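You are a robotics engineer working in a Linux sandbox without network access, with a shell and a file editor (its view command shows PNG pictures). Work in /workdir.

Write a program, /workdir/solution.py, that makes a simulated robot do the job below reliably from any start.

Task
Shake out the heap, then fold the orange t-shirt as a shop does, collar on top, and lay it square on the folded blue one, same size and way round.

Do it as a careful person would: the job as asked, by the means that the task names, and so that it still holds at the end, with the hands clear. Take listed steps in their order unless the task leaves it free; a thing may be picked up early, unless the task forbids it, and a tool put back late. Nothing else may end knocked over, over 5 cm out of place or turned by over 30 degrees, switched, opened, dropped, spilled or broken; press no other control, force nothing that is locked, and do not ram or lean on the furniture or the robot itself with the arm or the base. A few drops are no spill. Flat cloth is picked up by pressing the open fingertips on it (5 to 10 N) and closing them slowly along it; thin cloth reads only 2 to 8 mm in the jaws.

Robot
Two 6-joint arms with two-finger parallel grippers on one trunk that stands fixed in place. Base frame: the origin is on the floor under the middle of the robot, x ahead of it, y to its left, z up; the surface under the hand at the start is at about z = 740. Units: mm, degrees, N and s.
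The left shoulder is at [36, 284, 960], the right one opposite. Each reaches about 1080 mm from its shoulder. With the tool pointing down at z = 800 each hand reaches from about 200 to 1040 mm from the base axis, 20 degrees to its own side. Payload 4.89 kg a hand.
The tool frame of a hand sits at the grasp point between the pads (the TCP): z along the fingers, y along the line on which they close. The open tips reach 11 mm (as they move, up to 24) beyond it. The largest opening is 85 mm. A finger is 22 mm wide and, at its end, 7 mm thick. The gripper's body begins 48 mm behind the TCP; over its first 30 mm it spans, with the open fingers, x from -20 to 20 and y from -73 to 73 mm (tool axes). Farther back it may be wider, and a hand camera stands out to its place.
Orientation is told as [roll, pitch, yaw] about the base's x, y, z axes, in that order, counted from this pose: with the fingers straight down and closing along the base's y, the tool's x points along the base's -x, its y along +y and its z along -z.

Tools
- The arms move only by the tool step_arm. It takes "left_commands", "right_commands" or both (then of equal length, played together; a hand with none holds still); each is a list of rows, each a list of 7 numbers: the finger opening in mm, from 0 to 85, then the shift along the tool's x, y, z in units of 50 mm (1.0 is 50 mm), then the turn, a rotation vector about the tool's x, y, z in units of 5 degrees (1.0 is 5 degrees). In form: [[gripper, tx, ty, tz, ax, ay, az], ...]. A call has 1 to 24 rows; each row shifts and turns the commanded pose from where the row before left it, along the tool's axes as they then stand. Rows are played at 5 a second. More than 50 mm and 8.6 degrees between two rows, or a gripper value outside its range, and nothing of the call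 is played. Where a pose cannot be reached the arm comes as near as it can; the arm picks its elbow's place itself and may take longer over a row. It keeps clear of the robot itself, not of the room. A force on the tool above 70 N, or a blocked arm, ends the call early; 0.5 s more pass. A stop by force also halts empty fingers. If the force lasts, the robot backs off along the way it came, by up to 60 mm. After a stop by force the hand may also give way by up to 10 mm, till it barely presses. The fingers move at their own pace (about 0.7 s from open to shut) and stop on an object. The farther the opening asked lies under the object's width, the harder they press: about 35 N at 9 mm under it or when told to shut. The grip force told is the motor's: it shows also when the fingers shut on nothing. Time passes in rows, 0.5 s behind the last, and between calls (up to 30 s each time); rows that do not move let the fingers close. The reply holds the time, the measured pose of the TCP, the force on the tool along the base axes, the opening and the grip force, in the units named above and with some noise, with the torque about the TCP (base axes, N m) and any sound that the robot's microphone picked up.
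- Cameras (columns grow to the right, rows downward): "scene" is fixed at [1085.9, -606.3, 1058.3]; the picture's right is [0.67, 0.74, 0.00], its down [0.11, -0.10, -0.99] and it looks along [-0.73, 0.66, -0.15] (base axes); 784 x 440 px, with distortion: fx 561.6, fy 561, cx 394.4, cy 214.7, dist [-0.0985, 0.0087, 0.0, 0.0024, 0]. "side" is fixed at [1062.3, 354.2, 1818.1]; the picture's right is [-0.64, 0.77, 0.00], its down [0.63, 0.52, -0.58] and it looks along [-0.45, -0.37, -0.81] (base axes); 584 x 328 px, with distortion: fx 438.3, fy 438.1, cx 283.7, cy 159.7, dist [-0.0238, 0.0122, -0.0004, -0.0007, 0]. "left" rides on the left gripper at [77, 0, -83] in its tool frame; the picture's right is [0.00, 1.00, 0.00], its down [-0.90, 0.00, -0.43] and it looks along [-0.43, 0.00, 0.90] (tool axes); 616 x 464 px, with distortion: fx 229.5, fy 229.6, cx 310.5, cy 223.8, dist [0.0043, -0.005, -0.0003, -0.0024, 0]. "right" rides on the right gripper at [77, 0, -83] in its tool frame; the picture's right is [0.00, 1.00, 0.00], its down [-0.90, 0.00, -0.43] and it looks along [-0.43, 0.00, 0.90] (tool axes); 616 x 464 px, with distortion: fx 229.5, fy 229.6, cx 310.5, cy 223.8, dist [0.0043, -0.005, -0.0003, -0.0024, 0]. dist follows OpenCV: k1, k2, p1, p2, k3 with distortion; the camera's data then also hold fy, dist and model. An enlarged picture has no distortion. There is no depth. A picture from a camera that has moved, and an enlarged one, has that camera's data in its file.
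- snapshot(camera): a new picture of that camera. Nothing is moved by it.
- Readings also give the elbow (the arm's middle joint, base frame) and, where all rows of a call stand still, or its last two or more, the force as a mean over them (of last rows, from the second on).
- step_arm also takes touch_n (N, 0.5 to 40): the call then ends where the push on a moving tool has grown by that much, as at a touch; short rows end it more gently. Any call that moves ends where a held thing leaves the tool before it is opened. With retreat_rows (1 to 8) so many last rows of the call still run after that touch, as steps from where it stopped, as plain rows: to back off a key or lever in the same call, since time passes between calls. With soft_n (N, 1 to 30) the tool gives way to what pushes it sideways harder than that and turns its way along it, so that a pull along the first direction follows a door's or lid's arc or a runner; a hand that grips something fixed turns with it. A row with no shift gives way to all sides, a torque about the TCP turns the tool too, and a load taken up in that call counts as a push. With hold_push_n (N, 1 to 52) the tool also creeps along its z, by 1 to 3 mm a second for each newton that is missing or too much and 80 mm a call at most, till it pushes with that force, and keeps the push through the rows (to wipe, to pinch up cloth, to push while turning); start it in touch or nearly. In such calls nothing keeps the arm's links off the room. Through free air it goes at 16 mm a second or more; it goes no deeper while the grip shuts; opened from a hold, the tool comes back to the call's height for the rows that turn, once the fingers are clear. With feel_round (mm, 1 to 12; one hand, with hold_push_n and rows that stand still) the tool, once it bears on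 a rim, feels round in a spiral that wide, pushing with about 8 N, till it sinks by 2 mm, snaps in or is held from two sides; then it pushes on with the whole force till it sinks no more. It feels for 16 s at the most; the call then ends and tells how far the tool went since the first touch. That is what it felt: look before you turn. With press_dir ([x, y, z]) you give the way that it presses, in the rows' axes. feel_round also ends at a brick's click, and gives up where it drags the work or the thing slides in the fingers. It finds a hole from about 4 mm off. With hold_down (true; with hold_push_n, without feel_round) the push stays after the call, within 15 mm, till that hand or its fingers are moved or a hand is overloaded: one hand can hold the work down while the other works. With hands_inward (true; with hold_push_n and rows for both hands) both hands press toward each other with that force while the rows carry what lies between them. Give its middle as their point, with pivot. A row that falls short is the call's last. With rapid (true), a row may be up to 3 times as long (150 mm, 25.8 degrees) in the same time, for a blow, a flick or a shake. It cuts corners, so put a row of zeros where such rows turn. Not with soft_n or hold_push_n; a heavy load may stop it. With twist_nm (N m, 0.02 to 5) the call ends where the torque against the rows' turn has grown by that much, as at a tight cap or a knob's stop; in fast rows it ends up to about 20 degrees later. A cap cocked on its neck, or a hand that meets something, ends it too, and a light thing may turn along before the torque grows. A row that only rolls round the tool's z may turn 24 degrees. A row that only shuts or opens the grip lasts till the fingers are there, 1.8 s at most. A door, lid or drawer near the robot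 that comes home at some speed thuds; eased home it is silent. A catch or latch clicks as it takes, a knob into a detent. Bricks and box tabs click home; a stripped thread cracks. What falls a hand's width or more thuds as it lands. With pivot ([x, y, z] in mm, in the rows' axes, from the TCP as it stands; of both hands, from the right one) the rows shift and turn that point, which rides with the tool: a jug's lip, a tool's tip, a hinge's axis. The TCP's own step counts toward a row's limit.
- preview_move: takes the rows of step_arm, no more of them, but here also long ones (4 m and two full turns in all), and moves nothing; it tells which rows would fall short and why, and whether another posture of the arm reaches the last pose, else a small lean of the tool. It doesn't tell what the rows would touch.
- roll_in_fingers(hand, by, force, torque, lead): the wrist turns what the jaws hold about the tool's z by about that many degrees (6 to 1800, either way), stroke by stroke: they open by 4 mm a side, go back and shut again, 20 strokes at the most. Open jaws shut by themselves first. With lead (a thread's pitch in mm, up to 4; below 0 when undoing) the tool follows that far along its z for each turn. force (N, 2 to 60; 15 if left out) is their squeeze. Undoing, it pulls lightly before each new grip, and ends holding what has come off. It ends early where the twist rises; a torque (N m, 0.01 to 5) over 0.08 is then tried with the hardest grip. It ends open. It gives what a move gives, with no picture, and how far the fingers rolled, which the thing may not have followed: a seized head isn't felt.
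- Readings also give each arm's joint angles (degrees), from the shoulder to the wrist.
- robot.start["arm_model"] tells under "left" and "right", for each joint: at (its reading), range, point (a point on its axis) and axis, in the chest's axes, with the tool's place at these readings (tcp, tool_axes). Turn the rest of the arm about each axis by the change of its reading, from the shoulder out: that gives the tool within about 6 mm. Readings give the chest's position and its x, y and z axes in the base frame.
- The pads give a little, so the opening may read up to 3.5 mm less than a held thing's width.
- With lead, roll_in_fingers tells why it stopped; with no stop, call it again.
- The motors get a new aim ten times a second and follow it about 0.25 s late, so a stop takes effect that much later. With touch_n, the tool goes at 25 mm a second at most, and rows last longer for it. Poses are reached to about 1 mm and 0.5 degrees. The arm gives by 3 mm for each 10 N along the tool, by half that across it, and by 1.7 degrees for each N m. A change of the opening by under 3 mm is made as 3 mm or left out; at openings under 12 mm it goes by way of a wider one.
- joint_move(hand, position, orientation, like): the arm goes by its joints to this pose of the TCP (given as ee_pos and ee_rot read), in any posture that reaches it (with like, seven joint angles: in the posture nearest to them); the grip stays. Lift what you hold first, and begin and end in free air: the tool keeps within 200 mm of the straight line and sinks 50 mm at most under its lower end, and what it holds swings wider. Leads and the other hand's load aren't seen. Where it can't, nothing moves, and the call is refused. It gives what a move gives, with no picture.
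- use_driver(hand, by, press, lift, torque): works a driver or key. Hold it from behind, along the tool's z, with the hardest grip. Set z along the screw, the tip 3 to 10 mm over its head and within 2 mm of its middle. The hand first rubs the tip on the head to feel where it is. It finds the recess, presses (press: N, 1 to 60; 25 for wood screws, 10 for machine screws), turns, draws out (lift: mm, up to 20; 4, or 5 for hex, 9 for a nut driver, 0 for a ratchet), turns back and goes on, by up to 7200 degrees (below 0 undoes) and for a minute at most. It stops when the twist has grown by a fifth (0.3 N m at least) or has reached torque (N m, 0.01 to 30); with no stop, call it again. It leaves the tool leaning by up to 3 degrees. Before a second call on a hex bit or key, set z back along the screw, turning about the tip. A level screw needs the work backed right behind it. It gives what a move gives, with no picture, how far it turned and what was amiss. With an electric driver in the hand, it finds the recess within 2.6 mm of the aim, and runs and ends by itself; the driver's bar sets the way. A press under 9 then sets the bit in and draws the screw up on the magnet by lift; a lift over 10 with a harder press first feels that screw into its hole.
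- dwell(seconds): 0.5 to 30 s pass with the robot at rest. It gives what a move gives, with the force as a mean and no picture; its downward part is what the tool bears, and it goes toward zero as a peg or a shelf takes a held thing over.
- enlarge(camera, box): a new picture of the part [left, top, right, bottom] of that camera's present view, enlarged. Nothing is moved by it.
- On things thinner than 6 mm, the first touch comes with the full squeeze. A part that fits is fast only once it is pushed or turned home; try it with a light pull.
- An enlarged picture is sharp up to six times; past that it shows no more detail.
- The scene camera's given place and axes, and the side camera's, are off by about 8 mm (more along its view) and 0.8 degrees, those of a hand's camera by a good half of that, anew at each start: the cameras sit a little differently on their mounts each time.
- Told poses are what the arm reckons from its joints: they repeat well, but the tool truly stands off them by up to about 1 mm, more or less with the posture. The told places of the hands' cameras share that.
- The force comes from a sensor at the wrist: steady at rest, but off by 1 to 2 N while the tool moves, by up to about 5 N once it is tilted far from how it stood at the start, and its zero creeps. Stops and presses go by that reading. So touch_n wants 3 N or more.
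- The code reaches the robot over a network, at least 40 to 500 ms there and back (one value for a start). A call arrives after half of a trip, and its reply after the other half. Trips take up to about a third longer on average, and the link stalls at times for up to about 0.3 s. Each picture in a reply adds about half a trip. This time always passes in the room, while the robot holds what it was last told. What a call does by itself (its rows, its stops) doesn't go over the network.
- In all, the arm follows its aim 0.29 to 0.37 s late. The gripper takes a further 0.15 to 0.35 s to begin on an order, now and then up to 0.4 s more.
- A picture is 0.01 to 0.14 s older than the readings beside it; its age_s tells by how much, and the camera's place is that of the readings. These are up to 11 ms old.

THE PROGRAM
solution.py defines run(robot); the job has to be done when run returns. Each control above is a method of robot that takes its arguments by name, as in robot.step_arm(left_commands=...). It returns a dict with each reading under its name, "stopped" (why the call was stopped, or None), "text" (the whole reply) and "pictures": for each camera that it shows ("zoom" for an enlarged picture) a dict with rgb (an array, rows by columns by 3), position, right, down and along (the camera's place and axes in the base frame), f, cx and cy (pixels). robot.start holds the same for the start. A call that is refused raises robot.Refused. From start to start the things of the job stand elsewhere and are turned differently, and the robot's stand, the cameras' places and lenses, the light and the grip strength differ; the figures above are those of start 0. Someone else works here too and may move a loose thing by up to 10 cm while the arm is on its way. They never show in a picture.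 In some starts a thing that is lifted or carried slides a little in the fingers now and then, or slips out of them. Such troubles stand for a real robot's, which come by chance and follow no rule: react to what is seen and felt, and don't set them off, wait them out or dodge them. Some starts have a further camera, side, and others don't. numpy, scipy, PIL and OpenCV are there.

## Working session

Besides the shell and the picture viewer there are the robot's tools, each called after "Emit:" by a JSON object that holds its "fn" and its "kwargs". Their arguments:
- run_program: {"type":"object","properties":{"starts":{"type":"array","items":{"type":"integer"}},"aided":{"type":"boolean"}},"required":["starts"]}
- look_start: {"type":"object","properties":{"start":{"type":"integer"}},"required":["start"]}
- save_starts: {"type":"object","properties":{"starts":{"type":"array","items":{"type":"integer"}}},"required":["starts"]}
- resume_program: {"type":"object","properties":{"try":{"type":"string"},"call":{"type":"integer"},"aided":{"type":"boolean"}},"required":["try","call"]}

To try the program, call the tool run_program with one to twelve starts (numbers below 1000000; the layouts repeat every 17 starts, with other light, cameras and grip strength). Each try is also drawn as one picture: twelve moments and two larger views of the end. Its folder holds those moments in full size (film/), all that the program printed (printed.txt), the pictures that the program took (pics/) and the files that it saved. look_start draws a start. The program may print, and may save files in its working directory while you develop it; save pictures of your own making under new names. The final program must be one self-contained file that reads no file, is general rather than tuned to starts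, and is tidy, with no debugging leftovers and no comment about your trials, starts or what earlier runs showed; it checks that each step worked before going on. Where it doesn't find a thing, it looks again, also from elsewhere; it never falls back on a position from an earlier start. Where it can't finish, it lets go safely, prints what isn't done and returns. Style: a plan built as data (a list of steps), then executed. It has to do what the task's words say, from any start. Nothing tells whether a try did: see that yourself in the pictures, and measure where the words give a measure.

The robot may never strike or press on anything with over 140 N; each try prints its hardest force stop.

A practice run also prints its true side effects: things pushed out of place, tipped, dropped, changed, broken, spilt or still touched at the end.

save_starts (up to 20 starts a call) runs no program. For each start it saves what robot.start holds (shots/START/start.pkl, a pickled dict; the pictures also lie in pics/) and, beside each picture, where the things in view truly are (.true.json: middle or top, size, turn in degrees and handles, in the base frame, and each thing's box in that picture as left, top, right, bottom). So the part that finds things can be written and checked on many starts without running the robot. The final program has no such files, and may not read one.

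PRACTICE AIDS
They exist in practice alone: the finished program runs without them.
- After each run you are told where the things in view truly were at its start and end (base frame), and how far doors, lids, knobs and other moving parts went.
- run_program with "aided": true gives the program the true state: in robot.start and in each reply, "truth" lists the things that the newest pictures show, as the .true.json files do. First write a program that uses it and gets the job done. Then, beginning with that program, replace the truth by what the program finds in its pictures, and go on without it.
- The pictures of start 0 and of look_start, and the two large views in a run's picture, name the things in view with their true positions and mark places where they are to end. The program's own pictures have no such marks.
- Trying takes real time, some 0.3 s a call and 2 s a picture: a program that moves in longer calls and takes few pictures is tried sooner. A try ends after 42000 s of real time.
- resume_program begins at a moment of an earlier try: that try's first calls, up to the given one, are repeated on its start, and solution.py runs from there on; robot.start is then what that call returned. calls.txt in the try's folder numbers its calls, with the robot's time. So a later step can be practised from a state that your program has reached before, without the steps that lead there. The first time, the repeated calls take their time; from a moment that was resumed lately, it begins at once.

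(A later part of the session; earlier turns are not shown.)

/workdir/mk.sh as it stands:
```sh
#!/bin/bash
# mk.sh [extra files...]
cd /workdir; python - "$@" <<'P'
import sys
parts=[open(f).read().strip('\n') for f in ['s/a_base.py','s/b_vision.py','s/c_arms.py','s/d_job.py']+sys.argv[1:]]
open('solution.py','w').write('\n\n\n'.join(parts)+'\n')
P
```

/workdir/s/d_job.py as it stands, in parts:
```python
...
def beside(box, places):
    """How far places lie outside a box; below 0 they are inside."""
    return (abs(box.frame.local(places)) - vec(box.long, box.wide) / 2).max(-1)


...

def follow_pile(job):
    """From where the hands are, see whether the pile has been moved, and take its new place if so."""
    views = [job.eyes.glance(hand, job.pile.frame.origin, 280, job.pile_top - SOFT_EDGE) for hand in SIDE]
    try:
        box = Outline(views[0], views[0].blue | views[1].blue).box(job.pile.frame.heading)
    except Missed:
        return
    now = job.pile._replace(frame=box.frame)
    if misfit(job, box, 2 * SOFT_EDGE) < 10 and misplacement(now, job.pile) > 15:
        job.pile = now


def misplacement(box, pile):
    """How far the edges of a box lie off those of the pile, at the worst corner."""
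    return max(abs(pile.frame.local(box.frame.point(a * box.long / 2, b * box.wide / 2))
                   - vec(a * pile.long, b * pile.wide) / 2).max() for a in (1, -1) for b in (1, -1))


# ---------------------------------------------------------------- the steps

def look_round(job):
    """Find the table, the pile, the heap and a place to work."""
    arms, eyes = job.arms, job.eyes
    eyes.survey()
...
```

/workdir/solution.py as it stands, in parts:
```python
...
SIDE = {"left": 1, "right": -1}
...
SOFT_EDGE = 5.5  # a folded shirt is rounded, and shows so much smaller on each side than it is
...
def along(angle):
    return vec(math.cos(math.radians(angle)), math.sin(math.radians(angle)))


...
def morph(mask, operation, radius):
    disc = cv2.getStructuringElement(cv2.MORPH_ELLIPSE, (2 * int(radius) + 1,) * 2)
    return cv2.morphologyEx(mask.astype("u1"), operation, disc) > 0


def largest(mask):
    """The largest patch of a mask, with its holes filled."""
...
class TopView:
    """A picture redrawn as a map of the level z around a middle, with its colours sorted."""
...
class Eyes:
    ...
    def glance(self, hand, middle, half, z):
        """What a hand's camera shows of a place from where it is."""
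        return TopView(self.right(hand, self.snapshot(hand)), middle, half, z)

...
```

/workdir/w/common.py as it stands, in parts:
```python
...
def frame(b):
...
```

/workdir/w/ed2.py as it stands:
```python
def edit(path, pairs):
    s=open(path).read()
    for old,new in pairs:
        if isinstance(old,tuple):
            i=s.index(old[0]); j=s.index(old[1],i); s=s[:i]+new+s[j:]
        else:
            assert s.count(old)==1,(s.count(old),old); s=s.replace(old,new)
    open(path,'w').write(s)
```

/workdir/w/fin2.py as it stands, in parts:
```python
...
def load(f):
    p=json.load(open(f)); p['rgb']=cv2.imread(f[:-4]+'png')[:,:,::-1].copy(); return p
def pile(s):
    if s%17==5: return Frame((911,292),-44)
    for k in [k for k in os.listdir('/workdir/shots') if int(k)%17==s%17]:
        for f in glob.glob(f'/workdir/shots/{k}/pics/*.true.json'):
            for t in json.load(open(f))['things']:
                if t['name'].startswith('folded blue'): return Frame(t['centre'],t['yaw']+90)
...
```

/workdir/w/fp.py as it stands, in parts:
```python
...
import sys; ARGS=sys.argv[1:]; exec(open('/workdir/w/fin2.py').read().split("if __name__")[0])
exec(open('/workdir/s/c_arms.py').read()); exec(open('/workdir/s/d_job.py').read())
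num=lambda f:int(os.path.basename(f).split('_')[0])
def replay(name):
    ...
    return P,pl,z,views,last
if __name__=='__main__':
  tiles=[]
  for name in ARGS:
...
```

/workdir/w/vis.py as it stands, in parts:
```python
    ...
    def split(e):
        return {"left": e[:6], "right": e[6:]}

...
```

```bash
cd /workdir; cp solution.py solution_028.py; python - <<'P'
exec(open('/workdir/w/ed2.py').read())
edit('/workdir/s/d_job.py',[(('def follow_pile(job):','def misplacement('),'''def follow_pile(job):
    """From where the hands are, see whether the pile has been moved, and take its new place if so.

    Only a part of it shows, so its box is fitted round what is blue and clear of what is bare."""
    def moved(shift):
        return job.pile._replace(frame=job.pile.frame.moved(*shift))

    def conflicts(shift):
        outside, inside = beside(moved(shift), blue), -beside(moved(shift), bare) - 2 * SOFT_EDGE
        return np.r_[outside.clip(0), inside.clip(0), shift / 20]

    def places(masks):
        return np.vstack([view.places[::5, ::5][mask[::5, ::5]] for view, mask in zip(views, masks)])

    views = [job.eyes.glance(hand, job.pile.frame.origin, 260, job.pile_top - SOFT_EDGE) for hand in SIDE]
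    blue = places([largest(view.blue) for view in views])
    bare = places([view.seen & ~morph(largest(view.blue) | largest(view.orange), cv2.MORPH_DILATE, 5) for view in views])
    now = moved(least_squares(conflicts, np.zeros(3), loss="soft_l1").x)
    if len(blue) > 500 and misplacement(now, job.pile) > 15:
        job.pile = now


''')])
P
cat > w/fp2.py <<'P'
import sys,time; NAMES=sys.argv[1:]; exec(open('/workdir/w/fp.py').read().split("if __name__=='__main__':\n  tiles")[0])
from types import SimpleNamespace as NS
src=open('/workdir/s/d_job.py').read(); i=src.index('def follow_pile'); j=src.index('def misplacement')
exec(src[i:j].replace('def follow_pile','def raw').replace('> 15:','> -1:').replace('    if len(blue)','    job.n=len(blue)\n    if len(blue)'))
rng=np.random.default_rng(0); ALL=[]
for name in NAMES:
    P,pl,z,views,last=replay(name)
    pics=dict(zip(SIDE,[v.picture for v in views]))
    eyes=NS(glance=lambda hand,m,half,z:TopView(pics[hand],m,half,z))
    job=NS(eyes=eyes,pile=pl,pile_top=z+SOFT_EDGE); t=time.time(); raw(job); t=time.time()-t
    out=f'{name} n {job.n} still: {misplacement(job.pile,pl):.0f} ({t:.1f}s) moved:'
    for k in range(6):
        d=rng.uniform(25,100); sh=(*(d*along(rng.uniform(0,360))),rng.uniform(-12,12))
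        job=NS(eyes=eyes,pile=pl._replace(frame=pl.frame.moved(*sh)),pile_top=z+SOFT_EDGE); follow_pile(job)
        e=misplacement(job.pile,pl); ALL.append(e); out+=f' {d:.0f}->{e:.0f}'
    print(out,flush=True)
print(np.percentile(ALL,[50,75,90,100]))
P
python w/fp2.py 028_{340..351} $(ls runs | grep -E '^02[34]_' | sed 's/start//')
```

```text
028_340 n 2593 still: 4 (0.1s) moved: 73->12 26->8 70->6 95->16 89->12 38->10
028_341 n 2485 still: 3 (0.1s) moved: 47->11 34->13 71->4 99->11 77->3 79->10
028_342 n 2463 still: 9 (0.1s) moved: 61->10 52->7 70->7 92->8 31->5 43->7
028_343 n 2478 still: 1 (0.1s) moved: 50->11 85->7 55->4 69->6 40->12 33->5
028_344 n 2433 still: 4 (0.1s) moved: 58->9 57->9 96->7 62->8 56->9 95->11
028_345 n 1235 still: 1 (0.0s) moved: 95->7 90->8 36->9 87->5 85->9 65->9
028_346 n 1271 still: 3 (0.0s) moved: 28->28 27->12 82->18 30->13 51->17 67->17
028_347 n 1915 still: 3 (0.0s) moved: 92->4 47->8 86->17 56->8 97->4 70->8
028_348 n 2096 still: 6 (0.0s) moved: 55->11 87->8 26->14 74->6 96->14 29->7
028_349 n 2278 still: 4 (0.0s) moved: 62->13 48->5 91->9 100->9 91->5 97->8
028_350 n 2156 still: 6 (0.1s) moved: 90->14 75->8 55->5 68->7 64->11 68->5
028_351 n 2210 still: 5 (0.1s) moved: 98->5 39->6 68->5 30->9 38->8 79->12
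023_309 n 2499 still: 4 (0.1s) moved: 91->6 82->8 31->2 73->8 76->9 60->6
023_322 n 1229 still: 1 (0.0s) moved: 32->9 86->14 39->21 61->20 74->5 88->24
023_323 n 2512 still: 2 (0.0s) moved: 100->10 57->7 78->12 49->13 52->7 33->8
023_324 n 2408 still: 9 (0.1s) moved: 81->9 78->9 88->11 98->15 94->12 78->11
023_325 n 2351 still: 1 (0.1s) moved: 68->5 31->6 57->6 95->8 92->2 78->3
023_328 n 1184 still: 2 (0.0s) moved: 65->16 51->11 81->6 35->18 39->12 61->11
024_327 n 2320 still: 4 (0.1s) moved: 77->14 76->15 96->4 27->6 84->6 67->12
024_329 n 1405 still: 2 (0.1s) moved: 79->16 31->4 55->7 36->18 35->11 93->8
024_330 n 1890 still: 6 (0.0s) moved: 87->11 44->16 68->6 33->6 42->13 79->9
024_331 n 1310 still: 5 (0.0s) moved: 64->6 40->41 89->17 60->18 88->17 93->39
024_332 n 2354 still: 5 (0.0s) moved: 81->14 55->9 32->14 99->4 38->15 79->12
024_333 n 2167 still: 7 (0.1s) moved: 99->3 92->9 65->6 38->8 75->11 72->8
024_334 n 2370 still: 3 (0.1s) moved: 77->9 64->9 42->3 40->3 65->13 61->11
024_335 n 1960 still: 3 (0.1s) moved: 78->11 53->10 95->7 91->9 40->8 71->11
024_336 n 2414 still: 2 (0.0s) moved: 63->14 31->8 30->6 55->9 52->7 52->7
024_337 n 2268 still: 7 (0.1s) moved: 67->11 69->13 66->7 54->13 57->10 91->4
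024_338 n 2422 still: 1 (0.0s) moved: 26->4 98->6 70->4 74->5 58->8 39->6
024_339 n 1334 still: 3 (0.0s) moved: 36->24 82->10 79->22 83->16 36->11 63->18
[ 8.75561498 12.22070732 16.43034954 40.59286278]
```

```bash
cd /workdir; for n in $(ls runs | grep -E '^0(19|20|21|22|25)_' | sed 's/start//'); do echo $n; done | xargs -P 6 -I{} sh -c 'python w/fp2.py {} 2>&1 | grep -E "still|Error" | cut -c1-150'; ./mk.sh; awk 'length>120{print FILENAME": "FNR": "length}' solution.py
```

```text
019_209 n 1109 still: 4 (0.2s) moved: 73->14 26->22 70->19 95->12 89->30 38->25
019_204 n 2592 still: 4 (0.3s) moved: 73->11 26->11 70->8 95->11 89->10 38->8
019_213 n 2310 still: 13 (0.1s) moved: 73->11 26->10 70->11 95->13 89->10 38->11
019_210 n 1698 still: 3 (0.3s) moved: 73->17 26->19 70->18 95->19 89->3 38->8
019_215 n 2280 still: 3 (0.2s) moved: 73->12 26->4 70->4 95->6 89->5 38->4
019_217 n 2476 still: 2 (0.2s) moved: 73->9 26->5 70->7 95->8 89->5 38->4
020_12 n 2209 still: 4 (0.2s) moved: 73->10 26->11 70->9 95->7 89->10 38->5
020_16 n 1290 still: 2 (0.2s) moved: 73->14 26->7 70->8 95->19 89->15 38->20
020_204 n 2553 still: 5 (0.3s) moved: 73->10 26->11 70->8 95->6 89->5 38->13
020_8 n 1750 still: 3 (0.2s) moved: 73->12 26->12 70->9 95->34 89->4 38->12
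020_3 n 2409 still: 9 (0.3s) moved: 73->14 26->14 70->7 95->4 89->9 38->6
020_217 n 2397 still: 1 (0.4s) moved: 73->9 26->9 70->6 95->3 89->7 38->10
021_310 n 2519 still: 4 (0.7s) moved: 73->11 26->3 70->6 95->11 89->9 38->8
021_309 n 2410 still: 2 (0.2s) moved: 73->7 26->6 70->5 95->5 89->5 38->9
KeyError: 'left'
IndexError: list index out of range
021_317 n 2340 still: 2 (0.5s) moved: 73->6 26->6 70->4 95->7 89->9 38->12
021_319 n 2311 still: 3 (0.4s) moved: 73->9 26->2 70->10 95->11 89->6 38->9
021_321 n 2505 still: 2 (0.6s) moved: 73->9 26->4 70->10 95->12 89->7 38->4
025_1 n 2083 still: 10 (0.3s) moved: 73->17 26->13 70->12 95->6 89->8 38->10
025_16 n 1184 still: 1 (0.1s) moved: 73->3 26->12 70->15 95->18 89->20 38->18
025_10 n 2159 still: 5 (0.3s) moved: 73->8 26->8 70->7 95->16 89->4 38->13
025_15 n 2416 still: 3 (0.4s) moved: 73->14 26->4 70->9 95->17 89->10 38->9
025_3 n 2339 still: 3 (0.3s) moved: 73->10 26->3 70->6 95->11 89->8 38->11
025_7 n 2019 still: 6 (0.3s) moved: 73->6 26->9 70->16 95->7 89->15 38->14
solution.py: 1061: 121
```

```bash
cd /workdir; for n in 021_322 022_16; do python w/fp2.py $n 2>&1 | tail -5 | cut -c1-160; done; cat runs/021_start322/printed.txt | tail -3 | cut -c1-160; ls runs/022_start16/pics | head -6
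python - <<'P'
exec(open('/workdir/w/ed2.py').read())
edit('/workdir/s/d_job.py',[('''    blue = places([largest(view.blue) for view in views])
    bare = places([view.seen & ~morph(largest(view.blue) | largest(view.orange), cv2.MORPH_DILATE, 5) for view in views])
''','''    blue = places(largest(view.blue) for view in views)
    bare = places(view.seen & ~morph(largest(view.blue) | largest(view.orange), cv2.MORPH_DILATE, 5) for view in views)
'''),('if len(blue) > 500 and misplacement(now, job.pile) > 15:','if len(blue) > 500 and misplacement(now, job.pile) > 20:')])
P
sed -i "s/replace('> 15:'/replace('> 20:'/" w/fp2.py; ./mk.sh; awk 'length>120{print FILENAME": "FNR": "length}' solution.py; python -c "import solution"; python w/fp2.py 028_349 028_345 028_342; diff solution_028.py solution.py; cp -r s s_029; md5sum solution.py
```

```text
  File "<string>", line 15, in raw
  File "/workdir/w/fp2.py", line 9, in <lambda>
    eyes=NS(glance=lambda hand,m,half,z:TopView(pics[hand],m,half,z))
                                                ~~~~^^^^^^
KeyError: 'left'
  File "/workdir/w/fp2.py", line 7, in <module>
    P,pl,z,views,last=replay(name)
                      ~~~~~~^^^^^^
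  File "<string>", line 16, in replay
IndexError: list index out of range
shake out the heap: the arms did not get there (out of reach)
shake out the heap: the arms did not get there (out of reach)
Not done: shake out the heap, spread the shirt, lay it face down, fold in the far side, fold in the near side, fold up the hem, lay it on the pile, square it up
000_left.json
000_left.png
000_right.json
000_right.png
000_scene.json
000_scene.png
028_349 n 2278 still: 4 (0.1s) moved: 73->7 26->13 70->9 95->11 89->10 38->8
028_345 n 1235 still: 1 (0.0s) moved: 47->4 34->10 71->15 99->11 77->6 79->10
028_342 n 2463 still: 9 (0.1s) moved: 61->10 52->7 70->7 92->8 31->5 43->7
[ 8.75143128 10.2846763  11.64111257 14.97526205]
1046,1053c1046,1063
<     """From where the hands are, see whether the pile has been moved, and take its new place if so."""
<     views = [job.eyes.glance(hand, job.pile.frame.origin, 280, job.pile_top - SOFT_EDGE) for hand in SIDE]
<     try:
<         box = Outline(views[0], views[0].blue | views[1].blue).box(job.pile.frame.heading)
<     except Missed:
<         return
<     now = job.pile._replace(frame=box.frame)
<     if misfit(job, box, 2 * SOFT_EDGE) < 10 and misplacement(now, job.pile) > 15:
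---
>     """From where the hands are, see whether the pile has been moved, and take its new place if so.
> 
>     Only a part of it shows, so its box is fitted round what is blue and clear of what is bare."""
>     def moved(shift):
>         return job.pile._replace(frame=job.pile.frame.moved(*shift))
> 
>     def conflicts(shift):
>         outside, inside = beside(moved(shift), blue), -beside(moved(shift), bare) - 2 * SOFT_EDGE
>         return np.r_[outside.clip(0), inside.clip(0), shift / 20]
> 
>     def places(masks):
>         return np.vstack([view.places[::5, ::5][mask[::5, ::5]] for view, mask in zip(views, masks)])
> 
>     views = [job.eyes.glance(hand, job.pile.frame.origin, 260, job.pile_top - SOFT_EDGE) for hand in SIDE]
>     blue = places(largest(view.blue) for view in views)
>     bare = places(view.seen & ~morph(largest(view.blue) | largest(view.orange), cv2.MORPH_DILATE, 5) for view in views)
>     now = moved(least_squares(conflicts, np.zeros(3), loss="soft_l1").x)
>     if len(blue) > 500 and misplacement(now, job.pile) > 20:
7e27f572c3aaed6bcf86df120770352e  solution.py
```

Emit:
{"fn": "run_program", "kwargs": {"starts": [352,353,354,355,356,357,358,359,360,361,362,363], "aided": false}}

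```text
start 352: the program ran to its end; ended at 644 s after 296 calls; force stops 0; side effects: none; picture: runs/029_start352/film.png
truly, at the start (base frame, mm): orange t-shirt middle [784.0, -49.0, 772.0], its own corners (two of the hem, then the upper outer ends) [[733.0, 11.0, 741.0], [783.0, -42.0, 741.0], [735.0, -148.0, 741.0], [813.0, 41.0, 741.0]], the middle of its top edge [817.0, -130.0, 745.0], 21% lying open; folded blue t-shirt middle [860.0, 323.0, 779.0], turned -130.0 degrees; folded white t-shirt middle [874.0, 319.0, 758.0], turned -133.0 degrees; wicker mat middle [867.0, 323.0, 744.0], turned -131.0 degrees
truly, at the end (base frame, mm): orange t-shirt middle [851.0, 340.0, 807.0], its own corners (two of the hem, then the upper outer ends) [[936.0, 375.0, 811.0], [882.0, 289.0, 803.0], [907.0, 343.0, 808.0], [898.0, 298.0, 803.0]], the middle of its top edge [946.0, 262.0, 791.0], 28% lying open
truly, parts that move: coffee mill crank turns from 0 (shut) to 360 (open) degrees: -0 at the start, -0 to -0 on the way, -0 at the end; odds and ends drawer slides from 0 (shut) to 435 (open) mm: 0 at the start, 0 to 0 on the way, 0 at the end
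shake out the heap: the hem does not show yet
spread the shirt: the shirt does not lie flat
spread the shirt: the hem does not show
shake out the heap: the hem does not show yet
shake out the heap: the hem does not show yet
spread the shirt: the shirt does not lie flat
spread the shirt: the shirt does not lie flat
shake out the heap: the hem does not show yet
shake out the heap: the hem does not show yet
shake out the heap: the hem does not show yet
spread the shirt: the shirt does not lie flat
spread the shirt: the shirt does not lie flat
spread the shirt: the shirt does not lie flat
fold up the hem: the fingers shut on too little cloth
The shirt lies on the pile: 230 by 196 mm, its edges within 13 mm, its collar 7 mm from the middle.

start 353: the program ran to its end; ended at 490 s after 431 calls; force stops 1, the hardest at 112 N; side effects: boat tee on the floor; picture: runs/029_start353/film.png
truly, at the start (base frame, mm): orange t-shirt middle [679.0, -181.0, 772.0], its own corners (two of the hem, then the upper outer ends) [[602.0, -164.0, 741.0], [674.0, -176.0, 741.0], [700.0, -289.0, 741.0], [647.0, -92.0, 741.0]], the middle of its top edge [754.0, -225.0, 745.0], 20% lying open; folded blue t-shirt middle [536.0, 96.0, 779.0], turned -88.0 degrees; folded white t-shirt middle [547.0, 101.0, 758.0], turned -90.0 degrees; wicker mat middle [541.0, 100.0, 744.0], turned -89.0 degrees
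truly, at the end (base frame, mm): orange t-shirt middle [284.0, 988.0, 12.0], its own corners (two of the hem, then the upper outer ends) [[84.0, 1018.0, 7.0], [208.0, 860.0, 10.0], [442.0, 853.0, 1.0], [198.0, 1190.0, 9.0]], the middle of its top edge [293.0, 1019.0, 2.0], 49% lying open
truly, parts that move: coffee mill crank turns from 0 (shut) to 360 (open) degrees: -0 at the start, -0 to -0 on the way, -0 at the end; odds and ends drawer slides from 0 (shut) to 435 (open) mm: 0 at the start, 0 to 0 on the way, 0 at the end
spread the shirt: the arms did not get there (stopped in row 5 (right hand): the force on the tool passed its limit at 112 N (the readings are from after the stop); the commanded pose is now the measured one)
shake out the heap: no orange shirt is in view
shake out the heap: no orange shirt is in view
shake out the heap: no orange shirt is in view
shake out the heap: no orange shirt is in view
shake out the heap: no orange shirt is in view
shake out the heap: no orange shirt is in view
shake out the heap: no orange shirt is in view
shake out the heap: no orange shirt is in view
shake out the heap: no orange shirt is in view
shake out the heap: no orange shirt is in view
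shake out the heap: no orange shirt is in view
shake out the heap: no orange shirt is in view
shake out the heap: no orange shirt is in view
shake out the heap: no orange shirt is in view
shake out the heap: no orange shirt is in view
shake out the heap: no orange shirt is in view
shake out the heap: no orange shirt is in view
shake out the heap: no orange shirt is in view
shake out the heap: no orange shirt is in view
shake out the heap: no orange shirt is in view
shake out the heap: no orange shirt is in view
shake out the heap: no orange shirt is in view
shake out the heap: no orange shirt is in view
shake out the heap: no orange shirt is in view
shake out the heap: no orange shirt is in view
shake out the heap: no orange shirt is in view
shake out the heap: no orange shirt is in view
shake out the heap: no orange shirt is in view
shake out the heap: no orange shirt is in view
shake out the heap: no orange shirt is in view
Not done: shake out the heap, spread the shirt, lay it face down, fold in the far side, fold in the near side, fold up the hem, lay it on the pile, check the pile

start 354: the program ran to its end; ended at 171 s after 95 calls; force stops 0; side effects: none; picture: runs/029_start354/film.png
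truly, at the start (base frame, mm): orange t-shirt middle [570.0, -87.0, 772.0], its own corners (two of the hem, then the upper outer ends) [[493.0, -69.0, 741.0], [565.0, -82.0, 741.0], [591.0, -195.0, 741.0], [539.0, 2.0, 741.0]], the middle of its top edge [645.0, -132.0, 745.0], 20% lying open; folded blue t-shirt middle [395.0, 245.0, 779.0], turned -89.0 degrees; folded white t-shirt middle [405.0, 249.0, 758.0], turned -91.0 degrees; coffee mill crank middle [870.0, 496.0, 1023.0], turned to -0.0 degrees (shut 0.0, open 360.0); wicker mat middle [400.0, 250.0, 744.0], turned -90.0 degrees
truly, at the end (base frame, mm): orange t-shirt middle [384.0, 246.0, 803.0], its own corners (two of the hem, then the upper outer ends) [[460.0, 290.0, 803.0], [447.0, 223.0, 805.0], [445.0, 180.0, 801.0], [445.0, 225.0, 810.0]], the middle of its top edge [499.0, 258.0, 791.0], 28% lying open
truly, parts that move: coffee mill crank turns from 0 (shut) to 360 (open) degrees: -0 at the start, -0 to -0 on the way, -0 at the end; odds and ends drawer slides from 0 (shut) to 435 (open) mm: 0 at the start, 0 to 0 on the way, 0 at the end; grounds drawer slides from 0 (shut) to 85 (open) mm: 0 at the start, 0 to 0 on the way, 0 at the end
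spread the shirt: a point of the collar lies tucked under
The shirt lies on the pile: 237 by 197 mm, its edges within 12 mm, its collar 10 mm from the middle.

start 355: the program ran to its end; ended at 182 s after 98 calls; force stops 0; side effects: none; picture: runs/029_start355/film.png
truly, at the start (base frame, mm): orange t-shirt middle [688.0, -353.0, 772.0], its own corners (two of the hem, then the upper outer ends) [[611.0, -372.0, 741.0], [681.0, -351.0, 741.0], [755.0, -441.0, 741.0], [620.0, -288.0, 741.0]], the middle of its top edge [775.0, -360.0, 745.0], 21% lying open; folded blue t-shirt middle [469.0, -59.0, 779.0], turned -93.0 degrees; folded white t-shirt middle [479.0, -59.0, 758.0], turned -95.0 degrees; wicker mat middle [474.0, -55.0, 744.0], turned -94.0 degrees
truly, at the end (base frame, mm): orange t-shirt middle [459.0, -59.0, 806.0], its own corners (two of the hem, then the upper outer ends) [[541.0, -43.0, 794.0], [523.0, -103.0, 804.0], [480.0, -39.0, 812.0], [489.0, -94.0, 818.0]], the middle of its top edge [573.0, -55.0, 791.0], 27% lying open
truly, parts that move: coffee mill crank turns from 0 (shut) to 360 (open) degrees: -0 at the start, -0 to -0 on the way, -0 at the end
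fold up the hem: the fingers shut on too little cloth
The shirt lies on the pile: 235 by 187 mm, its edges within 9 mm, its collar 7 mm from the middle.

start 356: the program ran to its end; ended at 227 s after 111 calls; force stops 0; side effects: none; picture: runs/029_start356/film.png
truly, at the start (base frame, mm): orange t-shirt middle [790.0, 21.0, 772.0], its own corners (two of the hem, then the upper outer ends) [[728.0, 70.0, 741.0], [787.0, 28.0, 741.0], [761.0, -86.0, 741.0], [800.0, 115.0, 741.0]], the middle of its top edge [837.0, -52.0, 745.0], 21% lying open; folded blue t-shirt middle [877.0, 389.0, 779.0], turned -134.0 degrees; folded white t-shirt middle [887.0, 385.0, 758.0], turned -136.0 degrees; wicker mat middle [884.0, 389.0, 744.0], turned -135.0 degrees
truly, at the end (base frame, mm): orange t-shirt middle [873.0, 401.0, 805.0], its own corners (two of the hem, then the upper outer ends) [[990.0, 378.0, 796.0], [907.0, 310.0, 800.0], [938.0, 390.0, 816.0], [881.0, 430.0, 799.0]], the middle of its top edge [957.0, 332.0, 791.0], 27% lying open
truly, parts that move: coffee mill crank turns from 0 (shut) to 360 (open) degrees: -0 at the start, -0 to -0 on the way, -0 at the end; odds and ends drawer slides from 0 (shut) to 435 (open) mm: 0 at the start, 0 to 0 on the way, 0 at the end; grounds drawer slides from 0 (shut) to 85 (open) mm: 0 at the start, 0 to 0 on the way, 0 at the end
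spread the shirt: the shirt does not lie flat
fold up the hem: the fingers shut on too little cloth
fold up the hem: the fingers shut on too little cloth
The shirt lies on the pile: 226 by 198 mm, its edges within 12 mm, its collar 10 mm from the middle.

start 357: the program ran to its end; ended at 160 s after 91 calls; force stops 0; side effects: none; picture: runs/029_start357/film.png
truly, at the start (base frame, mm): orange t-shirt middle [742.0, -9.0, 772.0], its own corners (two of the hem, then the upper outer ends) [[685.0, 46.0, 741.0], [740.0, -2.0, 741.0], [703.0, -113.0, 741.0], [761.0, 83.0, 741.0]], the middle of its top edge [782.0, -86.0, 745.0], 21% lying open; folded blue t-shirt middle [786.0, 262.0, 779.0], turned -135.0 degrees; folded white t-shirt middle [795.0, 257.0, 758.0], turned -138.0 degrees; wicker mat middle [793.0, 262.0, 744.0], turned -137.0 degrees
truly, at the end (base frame, mm): orange t-shirt middle [779.0, 266.0, 804.0], its own corners (two of the hem, then the upper outer ends) [[898.0, 260.0, 793.0], [800.0, 201.0, 805.0], [815.0, 266.0, 813.0], [784.0, 214.0, 807.0]], the middle of its top edge [854.0, 170.0, 790.0], 30% lying open
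truly, parts that move: coffee mill crank turns from 0 (shut) to 360 (open) degrees: -0 at the start, -0 to -0 on the way, -0 at the end
fold up the hem: the fingers shut on too little cloth
The shirt lies on the pile: 231 by 206 mm, its edges within 11 mm, its collar 18 mm from the middle.

start 358: the program ran to its end; ended at 210 s after 95 calls; force stops 0; side effects: none; picture: runs/029_start358/film.png
truly, at the start (base frame, mm): orange t-shirt middle [781.0, 4.0, 772.0], its own corners (two of the hem, then the upper outer ends) [[717.0, 51.0, 741.0], [778.0, 11.0, 741.0], [756.0, -103.0, 741.0], [788.0, 99.0, 741.0]], the middle of its top edge [831.0, -67.0, 745.0], 21% lying open; folded blue t-shirt middle [830.0, 360.0, 779.0], turned -134.0 degrees; folded white t-shirt middle [840.0, 356.0, 758.0], turned -137.0 degrees; wicker mat middle [837.0, 360.0, 744.0], turned -135.0 degrees
truly, at the end (base frame, mm): orange t-shirt middle [821.0, 373.0, 804.0], its own corners (two of the hem, then the upper outer ends) [[928.0, 351.0, 797.0], [842.0, 288.0, 806.0], [826.0, 355.0, 814.0], [818.0, 341.0, 807.0]], the middle of its top edge [898.0, 291.0, 791.0], 28% lying open
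truly, parts that move: odds and ends drawer slides from 0 (shut) to 435 (open) mm: 0 at the start, 0 to 0 on the way, 0 at the end; coffee mill crank turns from 0 (shut) to 360 (open) degrees: -0 at the start, -0 to -0 on the way, -0 at the end
spread the shirt: a point of the collar lies tucked under
The shirt lies on the pile: 231 by 196 mm, its edges within 7 mm, its collar 4 mm from the middle.

start 359: the program ran to its end; ended at 542 s after 257 calls; force stops 0; side effects: none; picture: runs/029_start359/film.png
truly, at the start (base frame, mm): orange t-shirt middle [621.0, -122.0, 772.0], its own corners (two of the hem, then the upper outer ends) [[542.0, -116.0, 741.0], [615.0, -118.0, 741.0], [656.0, -227.0, 741.0], [578.0, -38.0, 741.0]], the middle of its top edge [701.0, -156.0, 745.0], 21% lying open; folded blue t-shirt middle [429.0, 191.0, 779.0], turned -85.0 degrees; folded white t-shirt middle [441.0, 198.0, 758.0], turned -87.0 degrees; wicker mat middle [434.0, 196.0, 744.0], turned -86.0 degrees
truly, at the end (base frame, mm): orange t-shirt middle [421.0, 186.0, 805.0], its own corners (two of the hem, then the upper outer ends) [[493.0, 282.0, 803.0], [498.0, 146.0, 791.0], [481.0, 184.0, 805.0], [446.0, 218.0, 796.0]], the middle of its top edge [541.0, 215.0, 790.0], 29% lying open
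truly, parts that move: coffee mill crank turns from 0 (shut) to 360 (open) degrees: -0 at the start, -0 to -0 on the way, -0 at the end; odds and ends drawer slides from 0 (shut) to 435 (open) mm: 0 at the start, 0 to 0 on the way, 0 at the end; grounds drawer slides from 0 (shut) to 85 (open) mm: 0 at the start, 0 to 0 on the way, 0 at the end
fold up the hem: the collar does not lie in the middle
shake out the heap: the hem does not show yet
shake out the heap: the hem does not show yet
shake out the heap: the hem does not show yet
shake out the heap: the hem does not show yet
shake out the heap: the hem does not show yet
shake out the heap: the hem does not show yet
shake out the heap: the hem does not show yet
shake out the heap: the hem does not show yet
spread the shirt: the shirt does not lie flat
The shirt lies on the pile: 240 by 207 mm, its edges within 21 mm, its collar 6 mm from the middle.

start 360: the program ran to its end; ended at 161 s after 91 calls; force stops 0; side effects: none; picture: runs/029_start360/film.png
truly, at the start (base frame, mm): orange t-shirt middle [626.0, -50.0, 772.0], its own corners (two of the hem, then the upper outer ends) [[547.0, -45.0, 741.0], [620.0, -46.0, 741.0], [663.0, -154.0, 741.0], [581.0, 33.0, 741.0]], the middle of its top edge [707.0, -83.0, 745.0], 20% lying open; folded blue t-shirt middle [474.0, 240.0, 779.0], turned -91.0 degrees; folded white t-shirt middle [484.0, 242.0, 758.0], turned -94.0 degrees; wicker mat middle [479.0, 244.0, 744.0], turned -92.0 degrees
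truly, at the end (base frame, mm): orange t-shirt middle [466.0, 246.0, 805.0], its own corners (two of the hem, then the upper outer ends) [[553.0, 298.0, 800.0], [534.0, 222.0, 796.0], [501.0, 272.0, 819.0], [463.0, 246.0, 800.0]], the middle of its top edge [584.0, 256.0, 791.0], 28% lying open
truly, parts that move: coffee mill crank turns from 0 (shut) to 360 (open) degrees: -0 at the start, -0 to -0 on the way, -0 at the end; odds and ends drawer slides from 0 (shut) to 435 (open) mm: 0 at the start, 0 to 0 on the way, 0 at the end
fold up the hem: the fingers shut on too little cloth
The shirt lies on the pile: 232 by 193 mm, its edges within 10 mm, its collar 16 mm from the middle.

start 361: the program ran to its end; ended at 346 s after 142 calls; force stops 0; side effects: none; picture: runs/029_start361/film.png
truly, at the start (base frame, mm): orange t-shirt middle [776.0, -64.0, 772.0], its own corners (two of the hem, then the upper outer ends) [[698.0, -78.0, 741.0], [769.0, -62.0, 741.0], [836.0, -157.0, 741.0], [713.0, 6.0, 741.0]], the middle of its top edge [862.0, -77.0, 745.0], 20% lying open; folded blue t-shirt middle [581.0, 248.0, 779.0], turned -91.0 degrees; folded white t-shirt middle [591.0, 250.0, 758.0], turned -94.0 degrees; wicker mat middle [586.0, 252.0, 744.0], turned -92.0 degrees
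truly, at the end (base frame, mm): orange t-shirt middle [573.0, 243.0, 804.0], its own corners (two of the hem, then the upper outer ends) [[651.0, 270.0, 798.0], [654.0, 200.0, 809.0], [628.0, 232.0, 814.0], [594.0, 260.0, 801.0]], the middle of its top edge [684.0, 238.0, 791.0], 28% lying open
truly, parts that move: odds and ends drawer slides from 0 (shut) to 435 (open) mm: 0 at the start, 0 to 0 on the way, 0 at the end; coffee mill crank turns from 0 (shut) to 360 (open) degrees: -0 at the start, -0 to -0 on the way, -0 at the end
fold in the far side: the shirt has shifted
spread the shirt: the hem does not show
fold up the hem: the fingers shut on too little cloth
The shirt lies on the pile: 224 by 200 mm, its edges within 15 mm, its collar 10 mm from the middle.

start 362: the program ran to its end; ended at 599 s after 300 calls; force stops 0; side effects: none; picture: runs/029_start362/film.png
truly, at the start (base frame, mm): orange t-shirt middle [826.0, -88.0, 772.0], its own corners (two of the hem, then the upper outer ends) [[761.0, -44.0, 741.0], [823.0, -82.0, 741.0], [805.0, -197.0, 741.0], [829.0, 6.0, 741.0]], the middle of its top edge [879.0, -157.0, 745.0], 21% lying open; folded blue t-shirt middle [911.0, 292.0, 779.0], turned -134.0 degrees; folded white t-shirt middle [921.0, 288.0, 758.0], turned -136.0 degrees; wicker mat middle [918.0, 292.0, 744.0], turned -135.0 degrees
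truly, at the end (base frame, mm): orange t-shirt middle [903.0, 302.0, 804.0], its own corners (two of the hem, then the upper outer ends) [[1004.0, 296.0, 791.0], [928.0, 214.0, 792.0], [946.0, 299.0, 800.0], [917.0, 241.0, 802.0]], the middle of its top edge [993.0, 217.0, 791.0], 30% lying open
truly, parts that move: odds and ends drawer slides from 0 (shut) to 435 (open) mm: 0 at the start, 0 to 0 on the way, 0 at the end; coffee mill crank turns from 0 (shut) to 360 (open) degrees: -0 at the start, -0 to -0 on the way, -0 at the end; grounds drawer slides from 0 (shut) to 85 (open) mm: 0 at the start, 0 to 0 on the way, 0 at the end
check the pile: the shirt lies untidy on the pile, 233 by 222 mm
shake out the heap: the hem does not show yet
spread the shirt: the shirt does not lie flat
spread the shirt: the shirt does not lie flat
shake out the heap: the hem does not show yet
spread the shirt: the shirt does not lie flat
spread the shirt: the shirt does not lie flat
spread the shirt: the shirt does not lie flat
lay it face down: the shirt lies face up
The shirt lies on the pile: 234 by 201 mm, its edges within 9 mm, its collar 1 mm from the middle.

start 363: the program ran to its end; ended at 177 s after 82 calls; force stops 0; side effects: none; picture: runs/029_start363/film.png
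truly, at the start (base frame, mm): orange t-shirt middle [820.0, -109.0, 772.0], its own corners (two of the hem, then the upper outer ends) [[770.0, -47.0, 741.0], [819.0, -101.0, 741.0], [767.0, -206.0, 741.0], [851.0, -20.0, 741.0]], the middle of its top edge [849.0, -191.0, 745.0], 21% lying open
truly, at the end (base frame, mm): orange t-shirt middle [869.0, 264.0, 805.0], its own corners (two of the hem, then the upper outer ends) [[977.0, 235.0, 794.0], [901.0, 191.0, 795.0], [881.0, 255.0, 821.0], [906.0, 270.0, 812.0]], the middle of its top edge [953.0, 183.0, 791.0], 28% lying open
truly, parts that move: odds and ends drawer slides from 0 (shut) to 435 (open) mm: 0 at the start, 0 to 0 on the way, 0 at the end; coffee mill crank turns from 0 (shut) to 360 (open) degrees: -0 at the start, -0 to -0 on the way, -0 at the end
The shirt lies on the pile: 231 by 195 mm, its edges within 5 mm, its collar 8 mm from the middle.
```

```bash
cd /workdir; md5sum solution.py; sed -n 18,56p runs/029_start353/calls.txt | tr '\n' ';'; echo; ls runs/029_start353/film; ls runs/029_start353/pics | grep png | head -40 | tr '\n' ' '; cat w/looks2.py
```

```text
7e27f572c3aaed6bcf86df120770352e  solution.py
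18 23.6 s step_arm;19 23.7 s enlarge;20 26.3 s step_arm;21 26.5 s snapshot;22 26.7 s snapshot;23 29.6 s step_arm;24 32.2 s step_arm;25 38.1 s step_arm;26 40.9 s step_arm;27 44.5 s step_arm;28 46.6 s step_arm;29 49.2 s step_arm;30 49.4 s enlarge;31 52.8 s step_arm;32 52.9 s snapshot;33 53.1 s snapshot;34 60.5 s step_arm;35 64.0 s step_arm;36 68.0 s step_arm;37 70.8 s step_arm;38 72.5 s step_arm;39 74.5 s step_arm;40 75.4 s step_arm;41 77.4 s step_arm;42 77.5 s enlarge;43 79.7 s step_arm;44 79.8 s snapshot;45 80.0 s snapshot;46 82.5 s step_arm;47 82.7 s snapshot;48 82.9 s snapshot;49 85.0 s step_arm;50 85.1 s snapshot;51 85.3 s snapshot;52 87.4 s step_arm;53 88.4 s step_arm;54 90.8 s step_arm;55 90.9 s enlarge;56 93.4 s step_arm;
00_0s.png
01_24s.png
02_53s.png
03_80s.png
04_102s.png
05_130s.png
06_171s.png
07_214s.png
08_267s.png
09_332s.png
10_412s.png
11_490s.png
000_left.png 000_right.png 000_scene.png 000_side.png 002_left.png 003_right.png 005_left.png 007_right.png 009_left.png 010_right.png 018_zoom.png 020_zoom.png 023_zoom.png 025_left.png 026_right.png 037_zoom.png 040_left.png 041_right.png 053_zoom.png 056_left.png 057_right.png 059_left.png 060_right.png 063_left.png 064_right.png 069_zoom.png 071_left.png 072_right.png 075_left.png 076_right.png 078_left.png 079_right.png 084_zoom.png 086_left.png 087_right.png 090_left.png 091_right.png 093_left.png 094_right.png 099_zoom.png # looks2.py RUN START N first last span: the zoom pictures of an unaided try
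import sys; a=sys.argv[1:]; exec(open('/workdir/w/fin2.py').read().split("if __name__")[0])
Z=sorted(glob.glob(f'/workdir/runs/{a[0]}_start{a[1]}/pics/*zoom.json'),key=lambda f:int(os.path.basename(f).split('_')[0])); N=int(a[2]); ims=[]
for f in Z[int(a[3]):int(a[4]) or None]:
    p=load(f); v=TopView(p,vec(700,-100),800,750,5.); m=largest(morph(v.orange,cv2.MORPH_OPEN,1))
    if m.sum()<600 or v.blue.sum()>1100 and p['position'][2]<1190: continue
    q=v.places[m]; c=(q.min(0)+q.max(0))/2; ims.append(draw(p,Frame(c,0),8,float(a[5]) or max(np.ptp(q,axis=0).max()*1.12,330),N,os.path.basename(f)[:3]))
W=1600//N; ims+=[ims[0]*0]*(-len(ims)%W if len(ims)>W else 0); cv2.imwrite('/workdir/w/o.jpg',np.vstack([np.hstack(ims[i:i+W]) for i in range(0,len(ims),W)])[:,:,::-1],[1,90])
```

View /workdir/runs/029_start353/film.png

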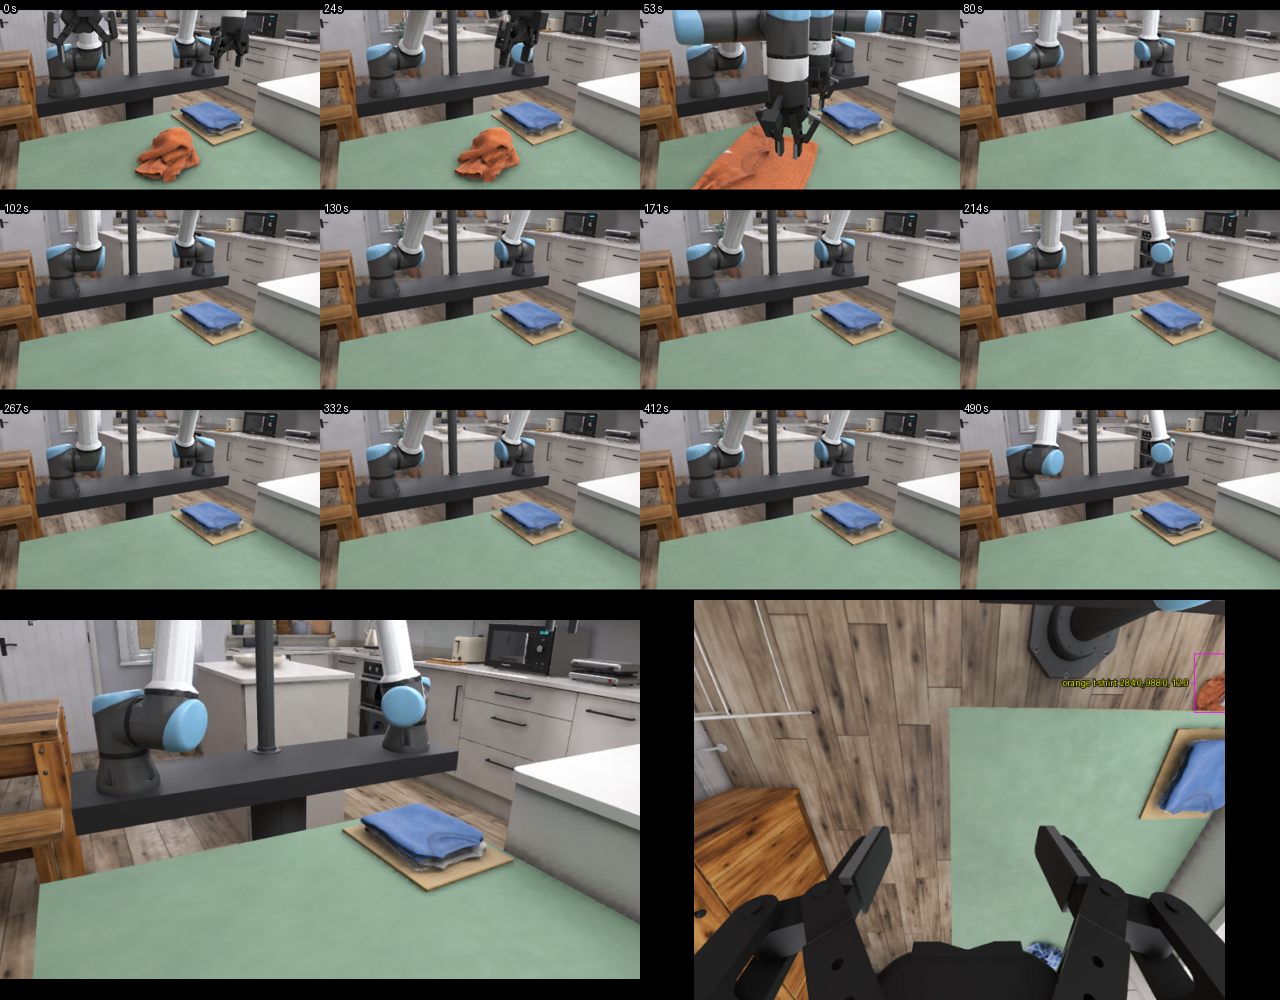

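```bash
cd /workdir; cp solution.py solution_029.py; ls w/*.py | tr '\n' ' '; echo; cat s/z_debug.py; python w/looks2.py 029 353 400 2 5 0 && python - <<'P'
import cv2,numpy as np,json
d='/workdir/runs/029_start353/'
a=cv2.imread('/workdir/w/o.jpg'); a=cv2.copyMakeBorder(a,0,0,0,1600-a.shape[1],0)
b=np.hstack([cv2.resize(cv2.imread(d+f),(533,400)) for f in ('pics/040_left.png','pics/041_right.png','pics/053_zoom.png')]); b=cv2.copyMakeBorder(b,0,0,0,1,0)
cv2.imwrite('/workdir/w/o.jpg',np.vstack([a,b])); print('drawn')
for f in ('037_zoom','040_left','041_right'):
    p=json.load(open(d+f'pics/{f}.json')); print(f,{k:np.round(p[k],2).tolist() for k in ('position','right','along')})
P
```

```text
w/bulge.py w/cam.py w/chk.py w/col.py w/col2.py w/collect.py w/common.py w/dry.py w/dry2.py w/dry8.py w/e1.py w/e10.py w/e2.py w/e3.py w/e4.py w/e5.py w/e8.py w/e9p.py w/ed.py w/ed2.py w/expo.py w/fin.py w/fin2.py w/flat.py w/fp.py w/fp2.py w/gaps.py w/gaps2.py w/gaps3.py w/heights.py w/hem2.py w/hem3.py w/hemend.py w/hemlib.py w/infl.py w/lib.py w/like.py w/looks.py w/looks2.py w/looks3.py w/map.py w/maps.py w/mont.py w/neck.py w/neckpile.py w/o1.py w/o2.py w/own.py w/pairs.py w/r21.py w/r22.py w/r23.py w/r24.py w/res.py w/sh.py w/sheet.py w/t1.py w/t2.py w/t3.py w/t4.py w/t5.py w/t6.py w/t7.py w/t8.py w/top.py w/tops.py w/trail.py w/trail2.py w/vis.py 
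import pickle, time, traceback
_T0 = time.time(); _LOOKS = []; _GL = []
def note(*a):
    open('log.txt', 'a').write(' '.join(str(x) for x in a) + '\n')
def _truth(r, name='orange'):
    for t in r.get('truth') or []:
        if t['name'].startswith(name): return t
_play = Arms.play
def play(self, points, **o):
    try:
        return _play(self, points, **o)
    finally:
        r = self.reading
        s = f"  {r['time_s']:.0f}s w{time.time()-_T0:.0f} n{len(points)-1} {(r.get('stopped') or '')[:70]}"
        for h in SIDE:
            s += f" |{h[0]} {self.pose(h)[0].round().astype(int).tolist()} {np.round(r[h+'_ee_rot']).astype(int).tolist()} F{np.round(r[h+'_wrist_force']).astype(int).tolist()} w{r[h+'_grip_width']}"
        note(s)
Arms.play = play
_outline = Eyes.outline
def outline(self, colour, *a, **k):
    o = _outline(self, colour, *a, **k)
    p = o.view.picture
    _LOOKS.append(dict(p, position=p['position'] + 740 * UP, colour=colour, z=o.view.z)); pickle.dump(_LOOKS, open('looks.pkl', 'wb'))
    b = o.collar_box(); t = _truth(self.arms.reading, 'orange' if colour == 'orange' else 'folded blue')
    note(f"LOOK {len(_LOOKS)-1} {colour} z {o.view.z:.1f} area {o.area:.0f} print {o.print_area:.0f} whole {o.whole} box {b.frame.origin.round(1)} {b.frame.heading:.1f} {b.long:.0f}x{b.wide:.0f}",
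         t and {k: t[k] for k in ('centre', 'yaw', 'corners', 'own_corners', 'neck', 'lies_open', 'top_z') if k in t})
    return o
Eyes.outline = outline
_lies = Outline.lies_as_in
def lies_as_in(self, view):
    before = self.view.value(self.mask, view.places)
    note('   glance', (morph(before, cv2.MORPH_ERODE, 10) & view.table).sum(), (~morph(before, cv2.MORPH_DILATE, 20) & view.orange).sum(), 'seen', view.seen.mean().round(2))
    return _lies(self, view)
Outline.lies_as_in = lies_as_in
def _wrap(step):
    def action(job, *a):
        note('STEP', step.name)
        try:
            step.action(job, *a)
        except Exception as e:
            note('  TROUBLE', type(e).__name__, e); raise
        if step.action is look_round:
            note('  table', job.arms.table, 'work', job.work.origin, job.work.heading, 'pile', job.pile.frame.origin, job.pile.frame.heading, job.pile[1:], job.pile_top)
            pickle.dump([(h, job.arms.robot.start['pictures'][h]) for h in SIDE] + job.eyes.shots, open('survey.pkl', 'wb'))
        if step.action is fold_side or step.action is spread:
            note('  extent', job.shirt().extent(job.axis).round(), [job.shirt().sides(job.axis, a).round().tolist() for a in (-25, -100, -200, -300, -360)])
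    return step._replace(action=action)
PLAN = [_wrap(s) for s in PLAN]
MOST_SETBACKS = 1
drawn
037_zoom {'position': [604.5, -307.2, 1377.2], 'right': [-0.21, 0.98, -0.0], 'along': [0.41, 0.08, -0.91]}
040_left {'position': [580.9, -89.6, 996.3], 'right': [0.7, 0.72, -0.0], 'along': [0.31, -0.3, -0.9]}
041_right {'position': [876.3, -376.4, 996.6], 'right': [-0.69, -0.72, -0.01], 'along': [-0.3, 0.3, -0.91]}
```

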